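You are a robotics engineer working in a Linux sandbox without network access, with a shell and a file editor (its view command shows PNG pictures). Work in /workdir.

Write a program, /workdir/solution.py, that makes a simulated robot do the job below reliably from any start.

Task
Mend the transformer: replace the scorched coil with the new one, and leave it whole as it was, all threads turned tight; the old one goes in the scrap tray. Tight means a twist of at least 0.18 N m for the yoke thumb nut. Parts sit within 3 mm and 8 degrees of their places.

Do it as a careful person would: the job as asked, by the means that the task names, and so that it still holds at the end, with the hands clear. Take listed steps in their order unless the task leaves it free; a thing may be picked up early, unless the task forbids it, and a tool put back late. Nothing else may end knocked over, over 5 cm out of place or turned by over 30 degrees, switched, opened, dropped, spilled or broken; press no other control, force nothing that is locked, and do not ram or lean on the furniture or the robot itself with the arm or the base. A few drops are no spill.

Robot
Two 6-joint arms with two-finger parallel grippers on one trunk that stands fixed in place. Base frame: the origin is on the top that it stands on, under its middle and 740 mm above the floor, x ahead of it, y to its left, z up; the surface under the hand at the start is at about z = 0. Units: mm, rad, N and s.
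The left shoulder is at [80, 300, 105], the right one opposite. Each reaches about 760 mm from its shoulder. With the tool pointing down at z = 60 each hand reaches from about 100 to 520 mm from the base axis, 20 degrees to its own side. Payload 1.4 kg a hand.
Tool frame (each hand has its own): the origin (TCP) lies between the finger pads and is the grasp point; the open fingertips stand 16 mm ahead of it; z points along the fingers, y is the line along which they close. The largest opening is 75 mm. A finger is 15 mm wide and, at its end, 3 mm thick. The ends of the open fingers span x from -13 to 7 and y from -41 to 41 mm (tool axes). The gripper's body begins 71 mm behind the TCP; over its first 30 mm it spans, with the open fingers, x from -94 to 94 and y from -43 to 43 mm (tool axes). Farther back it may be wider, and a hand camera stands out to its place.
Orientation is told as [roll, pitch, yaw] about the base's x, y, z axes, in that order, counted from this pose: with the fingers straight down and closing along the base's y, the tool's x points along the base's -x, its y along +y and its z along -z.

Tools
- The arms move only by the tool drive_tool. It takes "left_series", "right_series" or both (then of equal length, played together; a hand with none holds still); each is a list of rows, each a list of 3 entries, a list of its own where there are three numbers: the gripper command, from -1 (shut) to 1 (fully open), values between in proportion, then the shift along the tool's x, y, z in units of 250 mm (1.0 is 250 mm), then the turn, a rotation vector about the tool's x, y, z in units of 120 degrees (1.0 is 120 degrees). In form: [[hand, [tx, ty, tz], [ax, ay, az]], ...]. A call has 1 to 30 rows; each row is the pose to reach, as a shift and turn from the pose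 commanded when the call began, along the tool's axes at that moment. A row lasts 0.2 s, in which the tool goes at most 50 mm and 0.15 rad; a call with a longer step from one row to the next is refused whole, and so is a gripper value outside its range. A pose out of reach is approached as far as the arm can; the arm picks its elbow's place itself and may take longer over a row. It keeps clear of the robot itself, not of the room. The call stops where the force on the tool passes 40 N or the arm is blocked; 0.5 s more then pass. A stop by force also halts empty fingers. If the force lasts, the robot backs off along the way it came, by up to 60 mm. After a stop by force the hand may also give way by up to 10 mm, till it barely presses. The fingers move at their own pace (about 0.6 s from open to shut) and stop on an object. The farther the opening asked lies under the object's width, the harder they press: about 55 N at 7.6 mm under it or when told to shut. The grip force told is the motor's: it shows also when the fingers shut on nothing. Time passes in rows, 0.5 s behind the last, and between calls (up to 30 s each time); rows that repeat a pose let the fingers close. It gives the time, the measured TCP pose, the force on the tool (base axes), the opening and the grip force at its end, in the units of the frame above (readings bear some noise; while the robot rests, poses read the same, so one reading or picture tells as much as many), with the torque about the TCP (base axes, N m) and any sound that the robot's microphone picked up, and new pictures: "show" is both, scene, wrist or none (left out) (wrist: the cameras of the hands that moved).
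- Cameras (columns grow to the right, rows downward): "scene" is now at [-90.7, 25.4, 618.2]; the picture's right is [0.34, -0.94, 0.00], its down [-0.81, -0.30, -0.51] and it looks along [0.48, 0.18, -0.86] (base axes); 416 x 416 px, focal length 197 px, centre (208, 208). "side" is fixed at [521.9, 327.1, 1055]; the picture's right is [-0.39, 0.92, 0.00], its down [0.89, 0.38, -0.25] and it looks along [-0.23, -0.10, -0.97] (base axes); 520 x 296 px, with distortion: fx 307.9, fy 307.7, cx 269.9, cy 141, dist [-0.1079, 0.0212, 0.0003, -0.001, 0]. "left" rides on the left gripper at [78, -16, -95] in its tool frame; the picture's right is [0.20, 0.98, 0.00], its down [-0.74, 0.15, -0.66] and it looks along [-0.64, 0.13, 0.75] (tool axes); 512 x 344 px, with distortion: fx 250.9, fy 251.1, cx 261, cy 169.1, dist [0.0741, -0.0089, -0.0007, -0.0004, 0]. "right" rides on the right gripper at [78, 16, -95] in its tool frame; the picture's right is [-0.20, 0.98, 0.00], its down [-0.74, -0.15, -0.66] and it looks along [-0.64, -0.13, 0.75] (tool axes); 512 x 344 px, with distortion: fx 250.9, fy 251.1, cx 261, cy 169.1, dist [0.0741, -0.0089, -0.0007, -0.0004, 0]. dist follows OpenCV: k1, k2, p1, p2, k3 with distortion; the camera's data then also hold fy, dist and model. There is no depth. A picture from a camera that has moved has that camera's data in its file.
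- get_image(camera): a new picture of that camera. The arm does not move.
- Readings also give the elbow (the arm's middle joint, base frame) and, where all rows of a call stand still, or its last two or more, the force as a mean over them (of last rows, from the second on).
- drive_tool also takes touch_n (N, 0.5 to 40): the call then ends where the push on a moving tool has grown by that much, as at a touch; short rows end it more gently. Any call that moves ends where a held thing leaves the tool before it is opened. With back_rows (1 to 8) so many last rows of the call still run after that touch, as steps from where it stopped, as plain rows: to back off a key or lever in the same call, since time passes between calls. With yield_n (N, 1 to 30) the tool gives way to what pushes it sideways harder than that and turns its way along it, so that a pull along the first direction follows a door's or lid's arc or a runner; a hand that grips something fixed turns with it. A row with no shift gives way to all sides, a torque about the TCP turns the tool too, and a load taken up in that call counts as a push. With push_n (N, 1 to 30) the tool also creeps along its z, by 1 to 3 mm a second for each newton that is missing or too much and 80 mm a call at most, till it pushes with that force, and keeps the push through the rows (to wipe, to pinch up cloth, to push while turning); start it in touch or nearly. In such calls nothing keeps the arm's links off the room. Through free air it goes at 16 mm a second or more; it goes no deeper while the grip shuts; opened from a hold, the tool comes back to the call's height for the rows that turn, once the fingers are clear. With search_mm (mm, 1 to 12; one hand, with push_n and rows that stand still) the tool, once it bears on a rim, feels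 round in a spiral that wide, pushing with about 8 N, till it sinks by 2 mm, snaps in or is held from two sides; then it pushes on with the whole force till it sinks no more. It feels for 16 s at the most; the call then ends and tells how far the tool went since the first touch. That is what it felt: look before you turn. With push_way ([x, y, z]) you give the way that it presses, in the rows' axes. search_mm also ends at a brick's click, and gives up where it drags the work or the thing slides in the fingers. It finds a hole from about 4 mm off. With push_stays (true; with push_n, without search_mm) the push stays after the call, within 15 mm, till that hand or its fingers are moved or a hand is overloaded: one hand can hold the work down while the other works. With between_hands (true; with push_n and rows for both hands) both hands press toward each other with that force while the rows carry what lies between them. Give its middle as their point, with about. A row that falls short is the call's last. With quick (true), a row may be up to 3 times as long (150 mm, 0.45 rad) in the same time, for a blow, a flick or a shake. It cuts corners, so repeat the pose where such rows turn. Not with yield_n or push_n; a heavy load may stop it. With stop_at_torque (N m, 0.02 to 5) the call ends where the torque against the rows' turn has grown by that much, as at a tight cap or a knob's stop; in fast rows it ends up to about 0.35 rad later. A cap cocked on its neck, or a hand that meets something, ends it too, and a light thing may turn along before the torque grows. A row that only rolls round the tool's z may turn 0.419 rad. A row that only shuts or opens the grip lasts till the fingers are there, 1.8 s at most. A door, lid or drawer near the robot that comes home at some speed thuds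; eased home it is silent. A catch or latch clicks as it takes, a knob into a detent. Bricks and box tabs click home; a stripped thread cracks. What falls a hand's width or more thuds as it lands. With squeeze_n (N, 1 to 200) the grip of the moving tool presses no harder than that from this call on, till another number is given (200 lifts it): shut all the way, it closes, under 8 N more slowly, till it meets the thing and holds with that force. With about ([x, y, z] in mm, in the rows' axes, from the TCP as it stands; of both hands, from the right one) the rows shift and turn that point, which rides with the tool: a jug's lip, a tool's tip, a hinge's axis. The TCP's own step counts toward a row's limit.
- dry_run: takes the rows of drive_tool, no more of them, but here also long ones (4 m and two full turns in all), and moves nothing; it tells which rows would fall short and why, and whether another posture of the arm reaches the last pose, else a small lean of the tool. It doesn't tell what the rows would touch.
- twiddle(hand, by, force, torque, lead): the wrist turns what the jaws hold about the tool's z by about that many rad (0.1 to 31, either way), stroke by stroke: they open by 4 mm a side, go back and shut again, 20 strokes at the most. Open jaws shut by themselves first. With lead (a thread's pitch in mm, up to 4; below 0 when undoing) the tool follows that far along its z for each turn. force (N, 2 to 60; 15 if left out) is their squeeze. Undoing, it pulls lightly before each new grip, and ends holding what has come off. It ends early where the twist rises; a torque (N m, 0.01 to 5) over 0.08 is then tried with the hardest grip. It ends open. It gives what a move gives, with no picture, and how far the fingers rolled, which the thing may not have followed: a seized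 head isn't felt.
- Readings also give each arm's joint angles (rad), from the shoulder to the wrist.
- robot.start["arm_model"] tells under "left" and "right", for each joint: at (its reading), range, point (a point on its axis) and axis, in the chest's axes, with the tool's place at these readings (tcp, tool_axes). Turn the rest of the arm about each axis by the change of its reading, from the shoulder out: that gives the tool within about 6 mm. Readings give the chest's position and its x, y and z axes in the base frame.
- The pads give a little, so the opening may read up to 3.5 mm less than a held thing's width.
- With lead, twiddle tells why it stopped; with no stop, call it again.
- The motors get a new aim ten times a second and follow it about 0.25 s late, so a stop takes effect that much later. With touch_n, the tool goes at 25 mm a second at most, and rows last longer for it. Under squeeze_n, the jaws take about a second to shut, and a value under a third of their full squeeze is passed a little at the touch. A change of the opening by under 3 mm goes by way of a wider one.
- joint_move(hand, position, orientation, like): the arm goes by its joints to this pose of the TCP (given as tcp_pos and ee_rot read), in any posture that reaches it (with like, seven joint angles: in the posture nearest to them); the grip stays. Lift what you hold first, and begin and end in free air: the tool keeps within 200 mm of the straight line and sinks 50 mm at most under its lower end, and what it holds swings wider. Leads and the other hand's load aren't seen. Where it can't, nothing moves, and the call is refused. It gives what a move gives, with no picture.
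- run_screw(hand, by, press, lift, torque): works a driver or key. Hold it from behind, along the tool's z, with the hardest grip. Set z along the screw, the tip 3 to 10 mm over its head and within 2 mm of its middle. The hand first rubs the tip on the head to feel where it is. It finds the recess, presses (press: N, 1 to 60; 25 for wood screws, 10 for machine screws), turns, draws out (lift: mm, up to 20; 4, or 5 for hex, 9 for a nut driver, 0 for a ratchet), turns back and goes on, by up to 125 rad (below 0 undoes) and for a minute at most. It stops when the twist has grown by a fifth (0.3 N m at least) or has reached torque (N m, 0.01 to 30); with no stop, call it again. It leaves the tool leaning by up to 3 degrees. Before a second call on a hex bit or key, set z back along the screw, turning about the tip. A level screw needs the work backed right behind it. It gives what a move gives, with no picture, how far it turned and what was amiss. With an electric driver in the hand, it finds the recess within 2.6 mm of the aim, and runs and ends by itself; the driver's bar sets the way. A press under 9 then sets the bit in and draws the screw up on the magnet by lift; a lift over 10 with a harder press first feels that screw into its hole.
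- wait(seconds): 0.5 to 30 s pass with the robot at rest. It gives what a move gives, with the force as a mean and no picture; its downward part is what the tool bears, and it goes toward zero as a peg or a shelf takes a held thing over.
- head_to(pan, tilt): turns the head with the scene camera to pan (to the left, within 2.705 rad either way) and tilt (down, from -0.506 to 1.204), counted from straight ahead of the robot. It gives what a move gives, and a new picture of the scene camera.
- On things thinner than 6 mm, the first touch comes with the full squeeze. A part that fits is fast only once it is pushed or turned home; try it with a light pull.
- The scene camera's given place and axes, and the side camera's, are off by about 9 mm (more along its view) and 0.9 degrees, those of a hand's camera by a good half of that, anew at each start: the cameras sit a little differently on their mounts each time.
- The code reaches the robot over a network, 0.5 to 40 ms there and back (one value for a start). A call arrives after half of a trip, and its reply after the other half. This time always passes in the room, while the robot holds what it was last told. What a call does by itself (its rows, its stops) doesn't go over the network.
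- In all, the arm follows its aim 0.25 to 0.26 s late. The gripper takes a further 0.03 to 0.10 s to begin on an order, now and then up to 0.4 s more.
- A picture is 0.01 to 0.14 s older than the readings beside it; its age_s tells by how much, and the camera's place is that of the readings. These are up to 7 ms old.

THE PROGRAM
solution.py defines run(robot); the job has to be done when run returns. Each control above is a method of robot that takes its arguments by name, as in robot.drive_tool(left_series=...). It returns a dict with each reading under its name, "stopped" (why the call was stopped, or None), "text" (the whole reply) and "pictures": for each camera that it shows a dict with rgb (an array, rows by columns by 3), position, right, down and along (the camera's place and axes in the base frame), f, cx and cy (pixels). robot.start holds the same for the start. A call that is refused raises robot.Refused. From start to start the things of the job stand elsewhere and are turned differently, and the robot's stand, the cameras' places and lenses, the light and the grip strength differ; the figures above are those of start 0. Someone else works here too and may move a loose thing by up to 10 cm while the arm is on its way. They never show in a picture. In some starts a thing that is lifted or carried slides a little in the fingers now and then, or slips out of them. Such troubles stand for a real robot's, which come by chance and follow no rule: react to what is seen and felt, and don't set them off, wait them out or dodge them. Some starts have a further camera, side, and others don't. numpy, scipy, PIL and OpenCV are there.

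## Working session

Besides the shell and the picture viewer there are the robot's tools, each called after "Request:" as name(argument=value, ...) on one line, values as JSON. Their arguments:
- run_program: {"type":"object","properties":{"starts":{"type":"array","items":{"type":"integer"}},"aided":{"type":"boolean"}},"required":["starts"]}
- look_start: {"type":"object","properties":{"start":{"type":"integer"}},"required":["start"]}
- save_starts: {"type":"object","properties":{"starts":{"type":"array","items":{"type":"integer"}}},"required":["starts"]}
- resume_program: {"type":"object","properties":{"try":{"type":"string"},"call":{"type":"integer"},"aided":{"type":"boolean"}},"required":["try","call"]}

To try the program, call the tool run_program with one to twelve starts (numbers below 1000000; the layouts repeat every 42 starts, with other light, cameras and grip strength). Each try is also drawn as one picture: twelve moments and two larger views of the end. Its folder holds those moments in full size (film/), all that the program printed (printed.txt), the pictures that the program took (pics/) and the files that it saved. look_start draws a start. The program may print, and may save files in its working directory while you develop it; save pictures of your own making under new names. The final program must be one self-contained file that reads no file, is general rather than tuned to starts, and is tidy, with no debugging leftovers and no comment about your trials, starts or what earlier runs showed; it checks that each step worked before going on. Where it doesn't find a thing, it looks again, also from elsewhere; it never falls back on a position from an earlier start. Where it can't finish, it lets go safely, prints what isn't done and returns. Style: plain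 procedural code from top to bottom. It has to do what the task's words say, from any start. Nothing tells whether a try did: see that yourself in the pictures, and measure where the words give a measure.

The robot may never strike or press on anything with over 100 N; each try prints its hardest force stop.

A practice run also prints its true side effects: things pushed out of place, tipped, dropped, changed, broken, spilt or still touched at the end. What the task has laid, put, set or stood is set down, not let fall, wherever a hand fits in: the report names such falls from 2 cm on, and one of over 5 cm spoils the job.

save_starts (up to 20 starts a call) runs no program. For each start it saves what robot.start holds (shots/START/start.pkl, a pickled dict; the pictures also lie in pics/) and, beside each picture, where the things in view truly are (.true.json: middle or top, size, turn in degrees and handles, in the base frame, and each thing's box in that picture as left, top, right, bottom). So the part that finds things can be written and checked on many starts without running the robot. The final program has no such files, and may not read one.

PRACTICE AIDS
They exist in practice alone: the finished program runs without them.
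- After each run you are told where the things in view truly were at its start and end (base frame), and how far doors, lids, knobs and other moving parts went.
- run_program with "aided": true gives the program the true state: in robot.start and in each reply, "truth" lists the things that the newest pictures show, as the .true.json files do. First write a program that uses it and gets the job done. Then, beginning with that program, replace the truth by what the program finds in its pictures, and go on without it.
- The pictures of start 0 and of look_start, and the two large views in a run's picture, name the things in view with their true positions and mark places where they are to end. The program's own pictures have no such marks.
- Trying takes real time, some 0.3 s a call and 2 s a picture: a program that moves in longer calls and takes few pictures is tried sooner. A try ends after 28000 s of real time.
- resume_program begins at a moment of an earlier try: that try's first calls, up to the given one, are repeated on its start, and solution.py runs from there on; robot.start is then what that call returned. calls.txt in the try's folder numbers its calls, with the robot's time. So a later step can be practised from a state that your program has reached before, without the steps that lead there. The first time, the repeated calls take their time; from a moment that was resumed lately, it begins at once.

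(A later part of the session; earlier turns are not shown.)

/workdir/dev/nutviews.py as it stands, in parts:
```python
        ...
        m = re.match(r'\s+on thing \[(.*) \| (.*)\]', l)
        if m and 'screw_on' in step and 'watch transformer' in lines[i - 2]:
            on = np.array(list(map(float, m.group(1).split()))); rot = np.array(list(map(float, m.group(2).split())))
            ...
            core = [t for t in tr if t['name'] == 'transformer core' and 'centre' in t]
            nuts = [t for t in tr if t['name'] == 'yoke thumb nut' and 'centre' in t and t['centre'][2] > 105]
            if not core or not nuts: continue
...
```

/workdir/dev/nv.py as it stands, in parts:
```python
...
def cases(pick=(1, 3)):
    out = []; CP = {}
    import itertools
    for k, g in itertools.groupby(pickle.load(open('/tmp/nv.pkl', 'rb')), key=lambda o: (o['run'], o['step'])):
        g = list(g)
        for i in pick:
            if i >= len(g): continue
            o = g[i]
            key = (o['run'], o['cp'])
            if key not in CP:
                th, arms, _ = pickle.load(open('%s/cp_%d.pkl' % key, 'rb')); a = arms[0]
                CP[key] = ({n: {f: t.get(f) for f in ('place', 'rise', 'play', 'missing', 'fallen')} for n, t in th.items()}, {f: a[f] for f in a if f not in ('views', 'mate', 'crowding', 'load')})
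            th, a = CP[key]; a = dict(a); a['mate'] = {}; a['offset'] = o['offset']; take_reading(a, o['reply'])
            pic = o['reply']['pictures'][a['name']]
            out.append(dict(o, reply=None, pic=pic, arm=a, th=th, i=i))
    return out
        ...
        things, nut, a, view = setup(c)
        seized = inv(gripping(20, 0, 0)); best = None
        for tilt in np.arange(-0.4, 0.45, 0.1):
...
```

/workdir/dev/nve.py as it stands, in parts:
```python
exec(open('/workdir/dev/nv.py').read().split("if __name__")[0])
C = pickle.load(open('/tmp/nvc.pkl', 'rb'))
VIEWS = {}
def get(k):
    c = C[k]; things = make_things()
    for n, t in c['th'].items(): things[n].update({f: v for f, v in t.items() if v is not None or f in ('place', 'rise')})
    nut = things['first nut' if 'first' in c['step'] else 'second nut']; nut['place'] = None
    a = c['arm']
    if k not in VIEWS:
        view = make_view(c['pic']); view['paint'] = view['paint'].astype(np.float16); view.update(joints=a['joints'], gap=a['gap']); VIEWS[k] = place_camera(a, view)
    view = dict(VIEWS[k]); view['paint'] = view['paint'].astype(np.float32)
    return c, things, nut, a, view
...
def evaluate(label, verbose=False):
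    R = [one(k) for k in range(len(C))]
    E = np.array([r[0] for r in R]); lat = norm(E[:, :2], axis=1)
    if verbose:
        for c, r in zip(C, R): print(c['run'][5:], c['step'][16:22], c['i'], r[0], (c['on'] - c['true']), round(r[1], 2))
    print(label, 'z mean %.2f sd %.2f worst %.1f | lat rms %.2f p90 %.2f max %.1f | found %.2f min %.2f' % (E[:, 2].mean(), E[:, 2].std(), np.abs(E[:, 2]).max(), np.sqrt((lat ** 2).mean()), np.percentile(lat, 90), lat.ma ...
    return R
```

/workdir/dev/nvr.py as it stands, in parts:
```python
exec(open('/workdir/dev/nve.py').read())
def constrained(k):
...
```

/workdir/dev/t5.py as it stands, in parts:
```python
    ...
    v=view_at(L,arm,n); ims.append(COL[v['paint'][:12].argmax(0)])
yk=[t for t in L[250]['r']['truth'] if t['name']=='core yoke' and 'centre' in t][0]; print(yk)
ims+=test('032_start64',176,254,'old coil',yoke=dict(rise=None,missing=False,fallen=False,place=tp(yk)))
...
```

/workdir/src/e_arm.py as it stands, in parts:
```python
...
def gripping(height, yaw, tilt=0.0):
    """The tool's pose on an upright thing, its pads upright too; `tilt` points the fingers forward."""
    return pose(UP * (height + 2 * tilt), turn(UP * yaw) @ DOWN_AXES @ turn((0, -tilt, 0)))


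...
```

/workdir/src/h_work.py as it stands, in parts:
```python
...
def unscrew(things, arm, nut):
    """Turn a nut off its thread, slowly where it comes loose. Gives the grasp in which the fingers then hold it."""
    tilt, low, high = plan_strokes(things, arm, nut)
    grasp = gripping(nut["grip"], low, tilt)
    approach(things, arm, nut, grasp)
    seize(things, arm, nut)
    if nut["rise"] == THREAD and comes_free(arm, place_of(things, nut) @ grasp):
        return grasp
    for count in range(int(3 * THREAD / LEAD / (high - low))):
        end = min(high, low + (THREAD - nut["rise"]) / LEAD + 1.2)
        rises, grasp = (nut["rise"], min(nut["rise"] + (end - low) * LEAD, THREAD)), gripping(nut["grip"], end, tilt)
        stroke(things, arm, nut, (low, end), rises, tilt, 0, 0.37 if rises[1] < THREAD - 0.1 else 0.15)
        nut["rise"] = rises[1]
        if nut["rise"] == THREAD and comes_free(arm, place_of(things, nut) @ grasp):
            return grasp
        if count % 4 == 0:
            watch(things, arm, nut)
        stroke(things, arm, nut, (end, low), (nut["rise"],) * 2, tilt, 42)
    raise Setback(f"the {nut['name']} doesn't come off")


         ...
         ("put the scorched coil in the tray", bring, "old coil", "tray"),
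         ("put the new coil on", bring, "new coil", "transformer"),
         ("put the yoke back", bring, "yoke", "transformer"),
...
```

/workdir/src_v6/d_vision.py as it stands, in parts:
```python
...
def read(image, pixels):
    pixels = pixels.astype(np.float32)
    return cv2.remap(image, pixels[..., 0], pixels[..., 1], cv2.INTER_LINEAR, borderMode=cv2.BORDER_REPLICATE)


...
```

```bash
cd /workdir; export OMP_NUM_THREADS=1 OPENBLAS_NUM_THREADS=1
for what in coil yoke; do
python3 - $what <<'E'
import sys
w = sys.argv[1]; name = {'coil': 'new coil', 'yoke': 'yoke'}[w]; tn = {'coil': 'new coil', 'yoke': 'core yoke'}[w]; h = {'coil': 22, 'yoke': 12}[w]
s = open('dev/nutviews.py').read()
s = s.replace("'screw_on' in step", "\"('%s', 'transformer')\" in step" % name).replace("'yoke thumb nut'", repr(tn)).replace("> 105", "> 50").replace("UP * 8", "UP * %d" % h).replace('/tmp/nv.pkl', '/tmp/nv_%s.pkl' % w)
open('/tmp/views_%s.py' % w, 'w').write(s)
s = open('dev/nv.py').read().replace('/tmp/nv.pkl', '/tmp/nv_%s.pkl' % w).replace('/tmp/nvc.pkl', '/tmp/nvc_%s.pkl' % w).replace("things['first nut' if 'first' in c['step'] else 'second nut']", "things[%r]" % name).replace('gripping(20,', 'gripping(nut["grip"],')
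open('/tmp/nv_%s.py' % w, 'w').write(s)
s = open('dev/nve.py').read().replace('/workdir/dev/nv.py', '/tmp/nv_%s.py' % w).replace('/tmp/nvc.pkl', '/tmp/nvc_%s.pkl' % w).replace("things['first nut' if 'first' in c['step'] else 'second nut']", "things[%r]" % name)
s += '''
E = np.array([c['on'] - c['true'] for c in C]); lat = norm(E[:, :2], axis=1)
print('online z mean %.2f sd %.2f worst %.1f | lat rms %.2f p90 %.2f max %.1f' % (E[:, 2].mean(), E[:, 2].std(), np.abs(E[:, 2]).max(), np.sqrt((lat ** 2).mean()), np.percentile(lat, 90), lat.max()))
H = HAND_DOUBT.copy()
for f in (1, 5):
    HAND_DOUBT = H * f; R = evaluate('doubt x%.1f' % f)
'''
open('/tmp/nve_%s.py' % w, 'w').write(s)
E
(python3 /tmp/views_$what.py > /tmp/v_$what.txt; python3 /tmp/nv_$what.py; python3 /tmp/nve_$what.py) > /tmp/o_$what.txt 2>&1 &
done; wait; cat /tmp/o_coil.txt /tmp/o_yoke.txt; cut -c1-100 /tmp/v_yoke.txt
```

```text
58
online z mean 0.18 sd 0.52 worst 2.0 | lat rms 1.03 p90 1.56 max 2.3
doubt x1.0 z mean 0.30 sd 0.45 worst 1.4 | lat rms 0.93 p90 1.41 max 2.0 | found 0.98 min 0.81
doubt x5.0 z mean 0.22 sd 0.47 worst 1.4 | lat rms 1.04 p90 1.56 max 2.2 | found 0.99 min 0.82
58
online z mean -0.43 sd 0.62 worst 1.9 | lat rms 1.05 p90 1.70 max 2.3
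doubt x1.0 z mean -0.39 sd 0.64 worst 1.8 | lat rms 1.13 p90 1.85 max 2.5 | found 0.98 min 0.93
doubt x5.0 z mean -0.33 sd 0.75 worst 1.8 | lat rms 1.12 p90 1.65 max 3.1 | found 0.98 min 0.93
035_start44 e', 't yaw    0.0 err [-1.    0.15 -0.1 ] sd [0.29 0.15 0.12]
035_start47 e', 't yaw  179.9 err [ 0.78  0.9  -0.85] sd [0.2  0.29 0.36]
035_start54 e', 't yaw   -0.2 err [-1.46 -0.75 -1.27] sd [0.38 0.22 0.35]
035_start58 e', 't yaw   -0.1 err [ 0.23 -0.48 -0.53] sd [0.13 0.43 0.29]
035_start76 e', 't yaw    0.1 err [1.06 0.3  0.75] sd [0.56 0.4  0.59]
036_start104 e', 't yaw   -0.1 err [-0.24 -0.37 -0.23] sd [0.59 0.28 0.18]
036_start109 e', 't yaw   -0.0 err [-0.02 -0.32 -0.35] sd [1.03 0.36 0.17]
036_start116 e', 't yaw    0.0 err [-0.07  0.62 -0.18] sd [0.66 0.2  0.4 ]
036_start125 e', 't yaw    0.1 err [ 0.58 -0.38 -0.65] sd [0.13 0.04 0.36]
036_start93 e', 't yaw   -0.1 err [-1.54 -0.55 -0.9 ] sd [0.13 0.27 0.19]
036_start95 e', 't yaw   -0.0 err [ 0.57  0.14 -0.38] sd [0.07 0.2  0.08]
042_start172 e', 't yaw   -0.1 err [ 1.18 -0.42 -1.22] sd [0.31 0.38 0.16]
042_start174 e', 't yaw    0.2 err [0.37 0.46 0.25] sd [0.34 0.18 0.39]
042_start183 e', 't yaw   -0.1 err [ 0.15 -0.1  -0.65] sd [0.28 0.39 0.43]
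042_start197 e', 't yaw    0.0 err [ 0.52  0.26 -0.55] sd [0.26 0.18 0.11]
042_start199 e', 't yaw    0.4 err [-1.74 -0.36 -1.55] sd [0.27 0.41 0.29]
042_start206 e', 't yaw   -0.0 err [-1.97  0.08 -0.57] sd [0.14 0.46 0.19]
043_start213 e', 't yaw   -0.3 err [ 0.38  0.41 -0.33] sd [0.48 0.18 0.24]
043_start218 e', 't yaw   -0.2 err [ 0.5   0.07 -0.25] sd [0.25 0.15 0.39]
043_start220 e', 't yaw    0.2 err [1.15 0.02 0.52] sd [0.34 0.2  0.19]
043_start223 e', 't yaw    0.4 err [-0.08 -0.29 -0.23] sd [0.29 0.25 0.47]
043_start228 e', 't yaw   -0.2 err [0.3  0.27 0.17] sd [0.36 0.15 0.44]
043_start231 e', 't yaw   -0.1 err [-1.75 -0.58 -1.13] sd [0.37 0.35 0.33]
044_start234 e', 't yaw   -0.0 err [ 0.16 -0.29 -0.43] sd [0.12 0.34 0.08]
044_start236 e', 't yaw   -0.2 err [-0.14  0.05 -0.65] sd [0.38 0.08 0.36]
044_start237 e', 't yaw   -0.1 err [-0.61  0.13 -0.65] sd [0.26 0.27 0.15]
044_start238 e', 't yaw    0.1 err [ 1.46 -0.03  0.48] sd [0.43 0.38 0.19]
044_start240 e', 't yaw   -0.1 err [ 0.23 -0.07 -0.85] sd [0.36 0.12 0.34]
044_start243 e', 't yaw    0.2 err [-1.58 -0.08 -1.08] sd [0.07 0.19 0.27]
```

```bash
cd /workdir && ls; wc -l src/*; cat src/a_geom.py src/b_shapes.py src/c_parts.py
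```

```text
dev
dg.sh
lg.sh
mk.sh
old
pics
runs
shots
solution.py
src
src_v1
src_v2
src_v3
src_v4
src_v5
src_v6
start0
   77 src/a_geom.py
   66 src/b_shapes.py
  181 src/c_parts.py
  218 src/d_vision.py
  342 src/e_arm.py
  445 src/f_look.py
  162 src/g_plan.py
  469 src/h_work.py
 1960 total
from functools import lru_cache

import cv2
import numpy as np
from numpy.linalg import inv, norm
from scipy.linalg import block_diag
from scipy.spatial import ConvexHull
from scipy.spatial.transform import Rotation

UP = np.array([0.0, 0.0, 1.0])
DOWN_AXES = np.diag([-1.0, 1.0, -1.0])
RANDOM = np.random.default_rng(0)


class Setback(Exception):
    """A step didn't work."""


# ---------------------------------------------------------------- poses (4 x 4 matrices, mm)

def pose(place=(0, 0, 0), axes=np.eye(3)):
    m = np.eye(4)
    m[:3, :3], m[:3, 3] = axes, place
    return m


def turn(vector):
    return cv2.Rodrigues(np.array(vector, float))[0]


def turn_of(axes):
    return Rotation.from_matrix(axes).as_rotvec()


def twist(six):
    return pose(six[:3], turn(six[3:]))


def twist_of(m):
    return np.r_[m[:3, 3], turn_of(m[:3, :3])]


def adjoint(m):
    """Changes twists from the axes of the pose `m` to the axes in which `m` is given."""
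    return np.block([[m[:3, :3], np.cross(m[:3, 3], m[:3, :3].T).T], [np.zeros((3, 3)), m[:3, :3]]])


def flat(x, y, z=0.0, yaw=0.0):
    return pose((x, y, z), turn(UP * yaw))


def yaw_of(m):
    return np.arctan2(m[1, 0] - m[0, 1], m[0, 0] + m[1, 1])


def lean_of(m):
    return np.arccos(np.clip(m[2, 2], -1, 1))


def carry(m, points):
    return points @ m[:3, :3].T + m[:3, 3]


def lifted(place, height):
    return pose(UP * height) @ place


def apart(one, other):
    return norm(one[:2, 3] - other[:2, 3])


def heading(angle):
    return np.array([np.cos(angle), np.sin(angle), 0.0])


def wrap(angle, period=2 * np.pi):
    return (angle + period / 2) % period - period / 2


# ---------------------------------------------------------------- shapes, built from convex solids

# The paints that pictures are sorted into. METAL stands for iron or steel.
BENCH, PLATE, BRASS, RED, BLUE, BROWN, COPPER, IRON, STEEL, FINGER, HOLE, OTHER, METAL = range(13)


def solid(corners, paint, step=2.5):
    """A convex solid: its face planes, and points along its edges with the two faces that meet there."""
    corners = np.array(corners, float)
    hull = ConvexHull(corners)
    edges = []
    for i, beside in enumerate(hull.neighbors):
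        for k, j in enumerate(beside):
            one, other = hull.equations[i, :3], hull.equations[j, :3]
            a, b = corners[np.delete(hull.simplices[i], k)]
            if i < j and one @ other < 0.9999 and norm(b - a) > 0.3:
                count = max(1, round(norm(b - a) / step))
                edges += [np.r_[a + (b - a) * (n + 0.5) / count, (b - a) / norm(b - a), one, other]
                          for n in range(count)]
    return np.unique(hull.equations.round(5), axis=0), np.array(edges), paint


def box(x, y, half_x, half_y, low, high, paint, step=2.5):
    return solid([(x + i * half_x, y + j * half_y, z) for i in (-1, 1) for j in (-1, 1) for z in (low, high)],
                 paint, step)


def drum(x, y, rings, paint, sides):
    """A round solid, given by the radius and height of its rings."""
    return solid([heading(2 * np.pi * k / sides) * radius / np.cos(np.pi / sides) ** (2 / 3) + (x, y, z)
                  for k in range(sides) for radius, z in rings], paint, 2.0)


def disc(x, y, radius, z, paint=HOLE):
    return drum(x, y, [(radius, z), (radius, z + 0.1)], paint, 12)


def moved(solids, m):
    axes = m[:3, :3]
    return [(np.c_[planes[:, :3] @ axes.T, planes[:, 3] - planes[:, :3] @ axes.T @ m[:3, 3]],
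             np.c_[carry(m, edges[:, :3]), edges[:, 3:] @ np.kron(np.eye(3), axes.T)], paint)
            for planes, edges, paint in solids]


def shape(solids, dots=()):
    edges = np.vstack([s[1] for s in solids])
    return {"planes": np.vstack([s[0] for s in solids]),
            "first": np.cumsum([0] + [len(s[0]) for s in solids[:-1]]),
            "edges": edges, "dots": np.array(dots, float), "size": edges[:, :3].max(0),
            "owner": np.concatenate([np.full(len(s[1]), i) for i, s in enumerate(solids)]),
            "paints": np.array([s[2] for s in solids])}


def lowest(body, place):
    return carry(place, body["edges"][:, :3])[:, 2].min()


def clearance(bodies, points):
    """About how far each point is from the nearest of these shapes, given with their places."""
    least = np.full(len(points), np.inf)
    for body, place in bodies:
        heights = body["planes"][:, :3] @ carry(inv(place), points).T + body["planes"][:, 3:]
        least = np.minimum(least, np.maximum.reduceat(heights, body["first"]).min(0))
    return least
# Each paint's brightness, redness and blueness relative to the bench: middle and spread.
PAINT_TONES = [((-0.05, 0.0, 0.0), (0.25, 0.035, 0.03)),
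               ((-0.56, 0.14, 0.19), (0.27, 0.05, 0.06)),
               ((-0.45, 0.36, -0.6), (0.4, 0.1, 0.17)),
               ((-0.8, 1.15, 0.04), (0.35, 0.25, 0.1)),
               ((-0.65, -0.28, 0.72), (0.35, 0.2, 0.17)),
               ((-1.22, 0.31, 0.04), (0.35, 0.07, 0.06)),
               ((-0.85, 0.7, -0.4), (0.35, 0.17, 0.2)),
               ((-1.0, 0.13, 0.06), (0.3, 0.08, 0.05)),
               ((-0.12, 0.19, 0.09), (0.35, 0.045, 0.04)),
               ((-1.17, 0.13, 0.04), (0.25, 0.055, 0.04)),
               ((-1.85, 0.3, -0.1), (0.5, 0.2, 0.35)),
               ((-0.5, 0.3, 0.1), (0.9, 0.6, 0.6))]

# The transformer's own axes: x along its plate toward the scorched coil, z up from the bench.
STUD_X, STUD_TOP, LEG_X, LEG_TOP, COIL_SEAT, STRAP_TOP = 88.0, 114.0, 39.0, 79.0, 33.0, 103.0
PLATE_TOP, COIL_HEIGHT, NUT_HEIGHT, YOKE_HEIGHT, TRAY_FLOOR = 8.3, 44.0, 16.0, 24.0, 4.0
PITCH, THREAD = 1.0, 6.0  # a nut's rise in one turn, and the rise at which it leaves the thread
LEAD, CATCH = PITCH / (2 * np.pi), 1.2  # its rise in one rad, and the turn in which it catches on the thread

# A finger from its tip back: z, its near and far x, its inner and outer y beyond half the opening.
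FINGER_RINGS = [(13.8, 6.7, -3.8, -0.15, 2.45), (4, 7.4, -12.8, -0.2, 3.8), (-13.3, 7.3, -27.4, 0.4, 6.9),
                (-32, 8, -44, 1.5, 13.9), (-43, 8, -66, 1.5, 19.6), (-50.5, 8, -96, 1.5, 23.5),
                (-62, 8, -96, 2.5, 24.5)]


def coil_solids(paint, wire=OTHER, tape=OTHER):
    """A coil's flanges, winding and bore. Its wire and the tape round it show well only when it lies on its side."""
    def winding(low, high, paint):
        return solid([(i * a, j * b, z) for a, b in ((23, 17), (17, 23)) for i in (-1, 1) for j in (-1, 1)
                      for z in (low, high)], paint, 30 if paint == OTHER else 2.5)

    top = COIL_HEIGHT
    layers = [(2, top - 2, wire)] if wire == tape else [(2, 15.5, wire), (15.5, 28.5, tape), (28.5, top - 2, wire)]
    return [box(0, 0, 25, 25, 0, 2, paint), box(0, 0, 25, 25, top - 2, top, paint), *(winding(*one) for one in layers),
            box(0, 0, 15.5, 15.5, top, top + 0.1, HOLE), box(0, 0, 15.5, 15.5, -0.1, 0, HOLE)]


def nut_solids():
    head = [(12.3, 4.5), (13, 5.2), (13, NUT_HEIGHT - 0.7), (12.3, NUT_HEIGHT)]
    return [drum(0, 0, head, BRASS, 24), drum(0, 0, [(7, 0), (7, 4.5)], BRASS, 12),
            disc(0, 0, 3.3, NUT_HEIGHT), disc(0, 0, 3.3, -0.1)]


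def yoke_solids(rest):
    """The yoke's steel strap is bright only where it faces up; its upright faces mirror the bench."""
    low, top = YOKE_HEIGHT - 4, YOKE_HEIGHT
    strap = {"upright": [box(0, 0, 100, 11.9, top - 0.4, top, STEEL), box(0, 0, 100, 11.9, low, top - 0.4, OTHER, 30)],
             "on its side": [box(0, y, 100, 0.2, low, top, METAL) for y in (-11.7, 11.7)]
             + [box(0, 0, 100, 11.5, low, top, BENCH, 30)],
             "upside down": [box(0, 0, 100, 11.9, low, low + 0.4, METAL),
                             box(0, 0, 100, 11.9, low + 0.4, top, OTHER, 30)]}
    return strap[rest] + [box(0, 0, 53.2, 14, 0, low, IRON if rest == "upright" else METAL)]


def tray_solids():
    return ([box(0, 0, 73.5, 58.5, 0, TRAY_FLOOR, RED)] + [box(x, 0, 2, 58.5, 0, 39, RED) for x in (-71.5, 71.5)]
            + [box(0, y, 73.5, 2, 0, 39, RED) for y in (-56.5, 56.5)])


def core_solids():
    solids = [box(0, 0, 109.3, 54.8, 0, PLATE_TOP, PLATE, 3.5), box(0, 0, 58, 25, PLATE_TOP, COIL_SEAT, OTHER, 30)]
    for side, paint in ((-1, RED), (1, BLUE)):
        solids += [disc(side * LEG_X, -40, 7, PLATE_TOP, paint),
                   drum(side * STUD_X, 0, [(3, PLATE_TOP), (3, STUD_TOP)], OTHER, 8),
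                   box(side * LEG_X, 0, 13.8, 13.8, COIL_SEAT, LEG_TOP, IRON)]
    return solids + moved(coil_solids(RED), pose((-LEG_X, 0, COIL_SEAT)))


def finger_solids(gap, grow=0.0):
    """The fingers and their racks in the tool frame; grown, they serve as a mask."""
    solids = []
    for side in (-1, 1):
        rings = [[(x, side * (gap / 2 + y), z + grow) for x in (near + grow, far - grow)
                  for y in (inner - grow, outer + grow)] for z, near, far, inner, outer in FINGER_RINGS]
        solids += [solid(rings[k] + rings[k + 1], OTHER if grow or k > 2 else FINGER, 1.5) for k in range(6)]
    return solids + [box(-13, gap / 2 - 8, 17 + grow, 33 + grow, -75, -61 + grow, OTHER, 30),
                     box(-13, 0, 14, 50, -90, -68 + grow, OTHER, 30)]


@lru_cache
def fingers(gap, grow=0.0):
    return shape(finger_solids(gap, grow))


@lru_cache
def gripper(gap):
    """The whole hand: the fingers, the body, the wrist, and the camera on its boom."""
    return shape(finger_solids(gap) + [box(-43, 0, 51, 43, -90, -62, OTHER), box(-44, 0, 30, 30, -190, -90, OTHER),
                                       box(25, 0, 45, 20, -115, -103, OTHER), box(81, 0, 17, 38, -122, -85, OTHER)])


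# paints, mark, spot: the colours by which a thing is spotted, their middle and their rough radius; turns: in how
# many positions it looks the same; rests: the rolls about its x at which it may lie after a fall; sway: whether it
# is also sought at slants between those; width, grip: what the fingers span, and the height of the grasp point;
# middle: the height about which it is gripped when it lies askew; seat: its place on the transformer; entry: how
# far above that it meets the leg or the studs.
COIL = {"mark": (0, 0, 38), "spot": 18, "turns": 4, "rests": (0, np.pi / 2), "sway": 1, "width": 50, "grip": 36,
        "middle": 22, "seat": pose((LEG_X, 0, COIL_SEAT)), "entry": LEG_TOP - COIL_SEAT}
NUT = {"solids": nut_solids(), "paints": [BRASS], "mark": (0, 0, 13), "spot": 9, "turns": 12,
       "rests": (0, 0.7, np.pi / 2, 2.6, np.pi), "sway": 0, "width": 26, "grip": 20, "middle": 10,
       "thread": THREAD, "entry": STUD_TOP - STRAP_TOP - THREAD}
YOKE = {"solids": yoke_solids("upright"), "dots": [(x, 0, YOKE_HEIGHT + 1) for x in (-30, 30)], "paints": [METAL],
        "toppled": [shape(yoke_solids(rest)) for rest in ("on its side", "upside down")], "mark": (0, 0, 20),
        "spot": 35, "turns": 2, "rests": (0, np.pi / 2, np.pi), "sway": 1, "width": 28, "grip": 21, "middle": 12,
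        "seat": pose((0, 0, LEG_TOP)), "entry": STUD_TOP - STRAP_TOP + 4}
THINGS = {"transformer": {"solids": core_solids(), "paints": [RED], "mark": (-LEG_X, 0, 60), "spot": 18, "turns": 1},
          "tray": {"solids": tray_solids(), "paints": [RED], "mark": (0, 0, 20), "spot": 40, "turns": 2},
          "first nut": {**NUT, "seat": pose((STUD_X, 0, STRAP_TOP))},
          "second nut": {**NUT, "seat": pose((-STUD_X, 0, STRAP_TOP))},
          "yoke": YOKE,
          "old coil": {**COIL, "solids": coil_solids(BROWN), "paints": [BROWN],
                       "toppled": [shape(coil_solids(BROWN, BROWN, COPPER)), shape(coil_solids(BROWN))]},
          "new coil": {**COIL, "solids": coil_solids(BLUE), "paints": [BLUE],
                       "toppled": [shape(coil_solids(BLUE, COPPER, BLUE)), shape(coil_solids(BLUE))]}}


def make_things():
    """The things of the job. A part has a "place" of its own, or a "rise" and a "play" on the transformer."""
    things = {name: {**thing, "name": name, "body": shape(thing["solids"], thing.get("dots", ())), "place": None,
                     "missing": False, "fallen": False, "tight": False, "rise": None, "play": np.eye(4)}
              for name, thing in THINGS.items()}
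    for name in ("first nut", "second nut", "yoke", "old coil"):
        things[name]["rise"] = 0.0
    return things


def mounted(thing):
    return thing["rise"] is not None


def on_core(part):
    return part["seat"] @ lifted(part["play"], part["rise"])


def looks(thing, place):
    """A thing's shape as it looks at this pose."""
    rest = 0 if place is None else round(lean_of(place) / (np.pi / 2))
    return thing["toppled"][rest - 1] if rest and "toppled" in thing else thing["body"]


def body_of(things, thing, without=None):
    """A thing's shape; the transformer's includes the parts that are on it."""
    if thing["name"] != "transformer":
        return looks(thing, thing["place"])
    solids = thing["solids"] + [one for part in things.values() if mounted(part) and part is not without
                                for one in moved(part["solids"], on_core(part))]
    return shape([one for one in solids if one[2] != HOLE])


def place_of(things, thing):
    return things["transformer"]["place"] @ on_core(thing) if mounted(thing) else thing["place"]


def surroundings(things, without=None):
    """The shapes and places of the things that are known to stand on the bench."""
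    return [(body_of(things, thing, without), thing["place"]) for thing in things.values()
            if thing["place"] is not None and not thing["missing"] and thing is not without]


def rolled(part, roll):
    """Turns a part about the line along its x through its middle."""
    return pose(UP * part["middle"], turn((roll, 0, 0))) @ pose(-UP * part["middle"])


def lying(part, roll):
    """A part's pose when it lies on the bench at this roll, its middle over the origin."""
    return lifted(rolled(part, roll), -lowest(part["body"], rolled(part, roll)))


def turnings(place, count):
    return [place @ flat(0, 0, 0, 2 * np.pi * k / count) for k in range(count)]


def settled(thing, place):
    """A seen pose, levelled unless the thing lies askew; then the one that looks the same and has its x most level."""
    if thing["turns"] == 4 and lean_of(place) > np.pi / 2:
        place = place @ rolled(thing, np.pi)
    if not thing["fallen"] or lean_of(place) * thing["body"]["size"][0] < 2.5:
        return flat(*place[:3, 3], yaw_of(place))
    return min(turnings(place, 180 if "thread" in thing else thing["turns"]), key=lambda turned: abs(turned[2, 0]))
```

```bash
cd /workdir && cat src/d_vision.py
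```

```text
# ---------------------------------------------------------------- pictures

def project(view, points):
    """Pixels of points given in the camera's axes."""
    depth = np.maximum(points[..., 2], 1.0)
    x, y = points[..., 0] / depth, points[..., 1] / depth
    k1, k2, p1, p2, k3 = view["dist"]
    r = np.minimum(x * x + y * y, 2.5)
    gain = 1 + r * (k1 + r * (k2 + r * k3))
    return np.stack([view["cx"] + view["f"] * (x * gain + 2 * p1 * x * y + p2 * (r + 2 * x * x)),
                     view["cy"] + view["fy"] * (y * gain + 2 * p2 * x * y + p1 * (r + 2 * y * y))], -1)


def within(view, pixels, rim=0):
    height, width = view["rgb"].shape[:2]
    return np.all((pixels >= rim) & (pixels <= np.array([width, height]) - 1 - rim), axis=-1)


def read(image, pixels):
    pixels = pixels.astype(np.float32)
    return cv2.remap(image, pixels[..., 0], pixels[..., 1], cv2.INTER_LINEAR, borderMode=cv2.BORDER_REPLICATE)


def tones(rgb):
    """Each pixel's brightness, redness and blueness, as logarithms relative to the green bench."""
    log = np.log(cv2.GaussianBlur(rgb, (0, 0), 0.7) + 8)
    tone = np.stack([log.mean(2), log[..., 0] - log[..., 1], log[..., 2] - log[..., 1]], -1)
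    bench = np.array([4.85, -0.29, -0.15])
    for spread in (2.0, 1.3, 1.0):
        near = np.all(np.abs(tone - bench) < np.array([0.4, 0.08, 0.06]) * spread, -1) & (tone[..., 1] < -0.14)
        if near.sum() > 1500:
            bench = np.median(tone[near], 0)
    return (tone - bench).astype(np.float32)


def camera_pose(picture):
    axes = np.array([picture[k] for k in ("right", "down", "along")]).T
    return pose(picture["position"], Rotation.from_matrix(axes).as_matrix())


def make_view(picture):
    """A picture with its lens, its camera's pose and, for each paint, how well each pixel matches it."""
    rgb = picture["rgb"].astype(np.float32)
    tone = tones(rgb)
    likely = np.zeros((METAL + 1,) + rgb.shape[:2], np.float32)
    for paint, (middle, spread) in enumerate(PAINT_TONES):
        off = (((tone - np.float32(middle)) / np.float32(spread)) ** 2).sum(-1)
        likely[paint] = (1 + off / 8) ** -5.5 / np.prod(spread)
    likely /= likely.sum(0)
    likely[METAL] = likely[IRON] + likely[STEEL]
    return {"rgb": rgb, "paint": likely, "camera": camera_pose(picture),
            "f": picture["f"], "fy": picture.get("fy", picture["f"]), "cx": picture["cx"], "cy": picture["cy"],
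            "dist": np.array(picture.get("dist", np.zeros(5)), float)}


# ---------------------------------------------------------------- fitting a shape's outline to a picture

def cast(body, seen, rays):
    """How far along each ray (camera's axes) a shape at the pose `seen` is hit, and which of its solids."""
    normals = (body["planes"][:, :3] @ seen[:3, :3].T).astype(np.float32)
    height = (body["planes"][:, 3] - normals @ seen[:3, 3]).astype(np.float32)
    slope = normals @ rays.T.astype(np.float32)
    slope[np.abs(slope) < 1e-6] = 1e-6
    reach = -height[:, None] / slope
    enter = np.maximum.reduceat(np.where(slope < 0, reach, 0), body["first"])
    leave = np.minimum.reduceat(np.where(slope > 0, reach, np.inf), body["first"])
    enter[enter >= leave] = np.inf
    return enter.min(0), enter.argmin(0)


def outline(view, body, seen, others):
    """The shape's visible outline: points, a way outward from each, and the paints inside and outside."""
    points, along, one, other = (body["edges"][:, k:k + 3] for k in (0, 3, 6, 9))
    look = points - inv(seen)[:3, 3]
    ahead = carry(seen, points)
    keep = ((one * look).sum(1) * (other * look).sum(1) < 0) & (ahead[:, 2] > 20)
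    keep &= within(view, project(view, ahead), 4) & (norm(ahead[:, :2], axis=1) < 1.5 * ahead[:, 2])
    points, ahead, owner = points[keep], ahead[keep], body["owner"][keep]
    outward = np.cross(along[keep], look[keep])
    outward *= (np.sign((outward * (one + other)[keep]).sum(1)) / norm(outward, axis=1))[:, None]
    outward *= ahead[:, 2:] / view["f"]
    rays = np.vstack([carry(seen, points + outward * k) for k in (-2.0, -0.3, 0.8, 2.0)])
    depth, hit = cast(body, seen, rays)
    paint = np.where(np.isfinite(depth), body["paints"][hit], BENCH)
    for other_body, other_seen in others:
        other_depth, other_hit = cast(other_body, other_seen, rays)
        nearer = other_depth < depth
        paint[nearer], depth[nearer], hit[nearer] = other_body["paints"][other_hit[nearer]], other_depth[nearer], -1
    paint, hit, depth = paint.reshape(4, -1), hit.reshape(4, -1), depth.reshape(4, -1)
    keep = (hit[1] == owner) & np.isfinite(depth[1]) & (depth[2] > 0.98)
    keep &= (paint[0] == paint[1]) & (paint[2] == paint[3]) & (paint[1] != paint[2])
    keep &= (paint[1] != OTHER) & (paint[2] != OTHER)
    return points[keep], outward[keep], paint[1][keep], paint[2][keep]


def contrast(maps, inner, outer, at_inner, at_outer):
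    """From -1 to 1: how well the pixels on the two sides of outline points have the paints expected."""
    height, width = maps.shape[1:]

    def lead(pixels):
        x = np.clip(np.rint(pixels[..., 0]).astype(int), 0, width - 1)
        y = np.clip(np.rint(pixels[..., 1]).astype(int), 0, height - 1)
        return maps[inner, y, x] - maps[outer, y, x]
    return (lead(at_inner) - lead(at_outer)) / 2


def rough_fit(view, body, seen, others, spread, levels=(6.0, 4.0, 2.5, 1.5), tries=500):
    """Search poses round `seen`; the columns of `spread` are its likely errors (twists in the shape's axes)."""
    guess, middle, width = seen, np.zeros(spread.shape[1]), np.eye(spread.shape[1])
    for blur in levels:
        maps = np.array([cv2.GaussianBlur(m, (0, 0), blur * 0.7) for m in view["paint"]])
        points, outward, inner, outer = outline(view, body, seen, others)
        if len(points) < 12:
            break
        pick = RANDOM.permutation(len(points))[:220]
        points, outward, inner, outer = points[pick], outward[pick], inner[pick], outer[pick]
        sides = np.vstack([points - outward * (1 + blur / 2), points + outward * (1 + blur / 2)])
        for _ in range(3):
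            draws = middle + RANDOM.normal(size=(tries, len(middle))) @ width.T
            moves = draws @ spread.T
            turned = sides @ Rotation.from_rotvec(moves[:, 3:]).as_matrix().transpose(0, 2, 1)
            pixels = project(view, carry(guess, turned + moves[:, None, :3]))
            match = contrast(maps, inner, outer, pixels[:, :len(points)], pixels[:, len(points):]).mean(1)
            best = draws[np.argsort(0.002 * (draws ** 2).sum(1) - match)[:tries // 16]]
            middle = best.mean(0)
            width = np.linalg.cholesky(np.cov(best.T) * 1.4 + width @ width.T * 0.08)
        seen = guess @ twist(spread @ middle)
    return seen


def measure_edges(view, body, seen, others, reach):
    """For each outline point: the offset of the picture's edge (px), its weight, and its change with a twist."""
    points, outward, inner, outer = outline(view, body, seen, others)
    if len(points) < 8:
        return np.zeros(0), np.zeros(0), np.zeros((0, 6))
    pixels = project(view, carry(seen, points))
    slope = np.stack([project(view, carry(seen, points + 0.01 * e)) - pixels for e in np.eye(3)], 1) / 0.01
    along = np.einsum("nk,nkp->np", np.cross(outward, points - inv(seen)[:3, 3]), slope)
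    normal = along[:, ::-1] * (1, -1) / norm(along, axis=1)[:, None]
    normal *= np.sign((np.einsum("nk,nkp->np", outward, slope) * normal).sum(1))[:, None]
    steps = np.arange(-reach - 1.5, reach + 1.6, 0.5)
    line = pixels[:, None] + normal[:, None] * steps[None, :, None]
    beside = normal[:, None, ::-1] * (1, -1)
    colours = sum(read(view["rgb"], line + beside * k) for k in (-1, 0, 1)) / 3
    steep = norm(colours[:, 4:] - colours[:, :-4], axis=2)
    line, steps = line[:, 3:-3], steps[3:-3]
    before, here, after = steep[:, :-2], steep[:, 1:-1], steep[:, 2:]
    fits = contrast(view["paint"], inner[:, None], outer[:, None], line - 2.5 * normal[:, None],
                    line + 2.5 * normal[:, None])
    merit = np.where((here >= before) & (here > after), here / (here + 25) * np.clip(fits + 0.15, 0, 0.8), 0)
    rows, best = np.arange(len(points)), (merit * np.exp(-(steps / reach) ** 2)).argmax(1)
    before, here, after = before[rows, best], here[rows, best], after[rows, best]
    offset = steps[best] + 0.25 * np.clip((before - after) / np.minimum(before - 2 * here + after, -1e-3), -1, 1)
    shift = np.einsum("nkp,np->nk", slope, normal)
    return offset, merit[rows, best] / 0.6, np.c_[shift, np.cross(points, shift)]


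def measure_dots(view, body, seen, others, reach):
    """The same for the dark dots on a shape's top, which are sought along its x. Their offsets count in 6 px."""
    offset, merit, change = [], [], []
    window = np.mgrid[-2 * reach - 4:2 * reach + 4.1:0.25, -5:5.1:0.25, 0:1][..., 0].transpose(1, 2, 0)
    for dot in body["dots"]:
        ahead, pixels = carry(seen, dot), project(view, carry(seen, dot + window))
        hidden = any(cast(*other, ahead[None])[0] < 0.99 for other in others + [(body, seen)])
        if hidden or not within(view, pixels).all():
            continue
        patch = cv2.GaussianBlur(np.log(read(view["rgb"], pixels).mean(2) + 8), (0, 0), 4)
        xx, yy, xy = (cv2.Sobel(patch, -1, *order)[16:-16, 14:-14] for order in ((2, 0), (0, 2), (1, 1)))
        darkness = 4 * np.sqrt(np.maximum(xx * yy - xy ** 2, 0)) * (xx > 0)
        pixel = project(view, ahead)
        slope = np.array([project(view, carry(seen, dot + 0.01 * e)) - pixel for e in np.eye(3)]).T / 0.06
        offset += list((pixels[16:-16, 14:-14].reshape(-1, 2)[darkness.argmax()] - pixel) / 6)
        merit += [250 * (darkness.max() > 0.04)] * 2
        change += list(np.c_[slope, np.cross(dot, slope)])
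    return np.array(offset), np.array(merit), np.reshape(change, (-1, 6))


def fine_fit(view, body, seen, others, spread, guess=None, reaches=(5, 4, 3, 2, 2)):
    """Refine a pose on the picture's edges. Gives it, the share of the outline found, and its information."""
    guess = seen if guess is None else guess
    amount = np.linalg.pinv(spread) @ twist_of(inv(guess) @ seen)
    for reach in reaches:
        edges = measure_edges(view, body, seen, others, reach)
        if not len(edges[0]):
            return seen, 0.0, np.zeros((6, 6))
        offset, merit, change = map(np.concatenate, zip(edges, measure_dots(view, body, seen, others, reach)))
        step, slope = np.zeros(len(amount)), change @ spread
        for _ in range(4):
            miss = offset - slope @ step
            weight = 0.6 * merit / (1 + (miss / (0.3 * reach)) ** 2) ** 2
            step = np.linalg.solve(slope.T * weight @ slope + np.eye(len(step)), slope.T * weight @ offset - amount)
        amount = amount + step
        seen = guess @ twist(spread @ amount)
    found = np.mean(np.minimum(merit * 3, 1) * (np.abs(miss) < 1.0))
    return seen, found, change.T * weight @ change


def match(view, body, seen, others):
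    """From 0 to 1: how well the picture has the shape's paints where they would show, and the bench round them."""
    ahead = carry(seen, body["edges"][::5, :3])
    ways = ahead[:, :2] / np.maximum(ahead[:, 2:], 20)
    steps = np.linspace(-0.12, 1.12, 26)
    rays = np.stack(np.meshgrid(steps, steps), -1).reshape(-1, 2) * np.ptp(ways, axis=0) + ways.min(0)
    rays = np.c_[rays, np.ones(len(rays))]
    depth, hit = cast(body, seen, rays)
    paint, pixels = np.where(np.isfinite(depth), body["paints"][hit], BENCH), project(view, rays)
    shown = within(view, pixels) & (norm(rays, axis=1) < 1.8)
    for other_body, other_seen in others:
        shown &= cast(other_body, other_seen, rays)[0] >= depth
    if shown[paint != BENCH].sum() < 0.45 * (paint != BENCH).sum():
        return 0.0
    shown &= (paint != OTHER) & (paint != HOLE)
    paint, (x, y) = paint[shown], np.rint(pixels[shown]).astype(int).T
    counts, likely = np.bincount(paint, minlength=1), np.bincount(paint, view["paint"][paint, y, x], minlength=1)
    weights = np.minimum(counts, 40) / max(1, np.minimum(counts, 40).sum())
    return np.exp(weights @ np.log(likely / np.maximum(counts, 1) + 0.03)) if len(paint) > 40 else 0.0
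```

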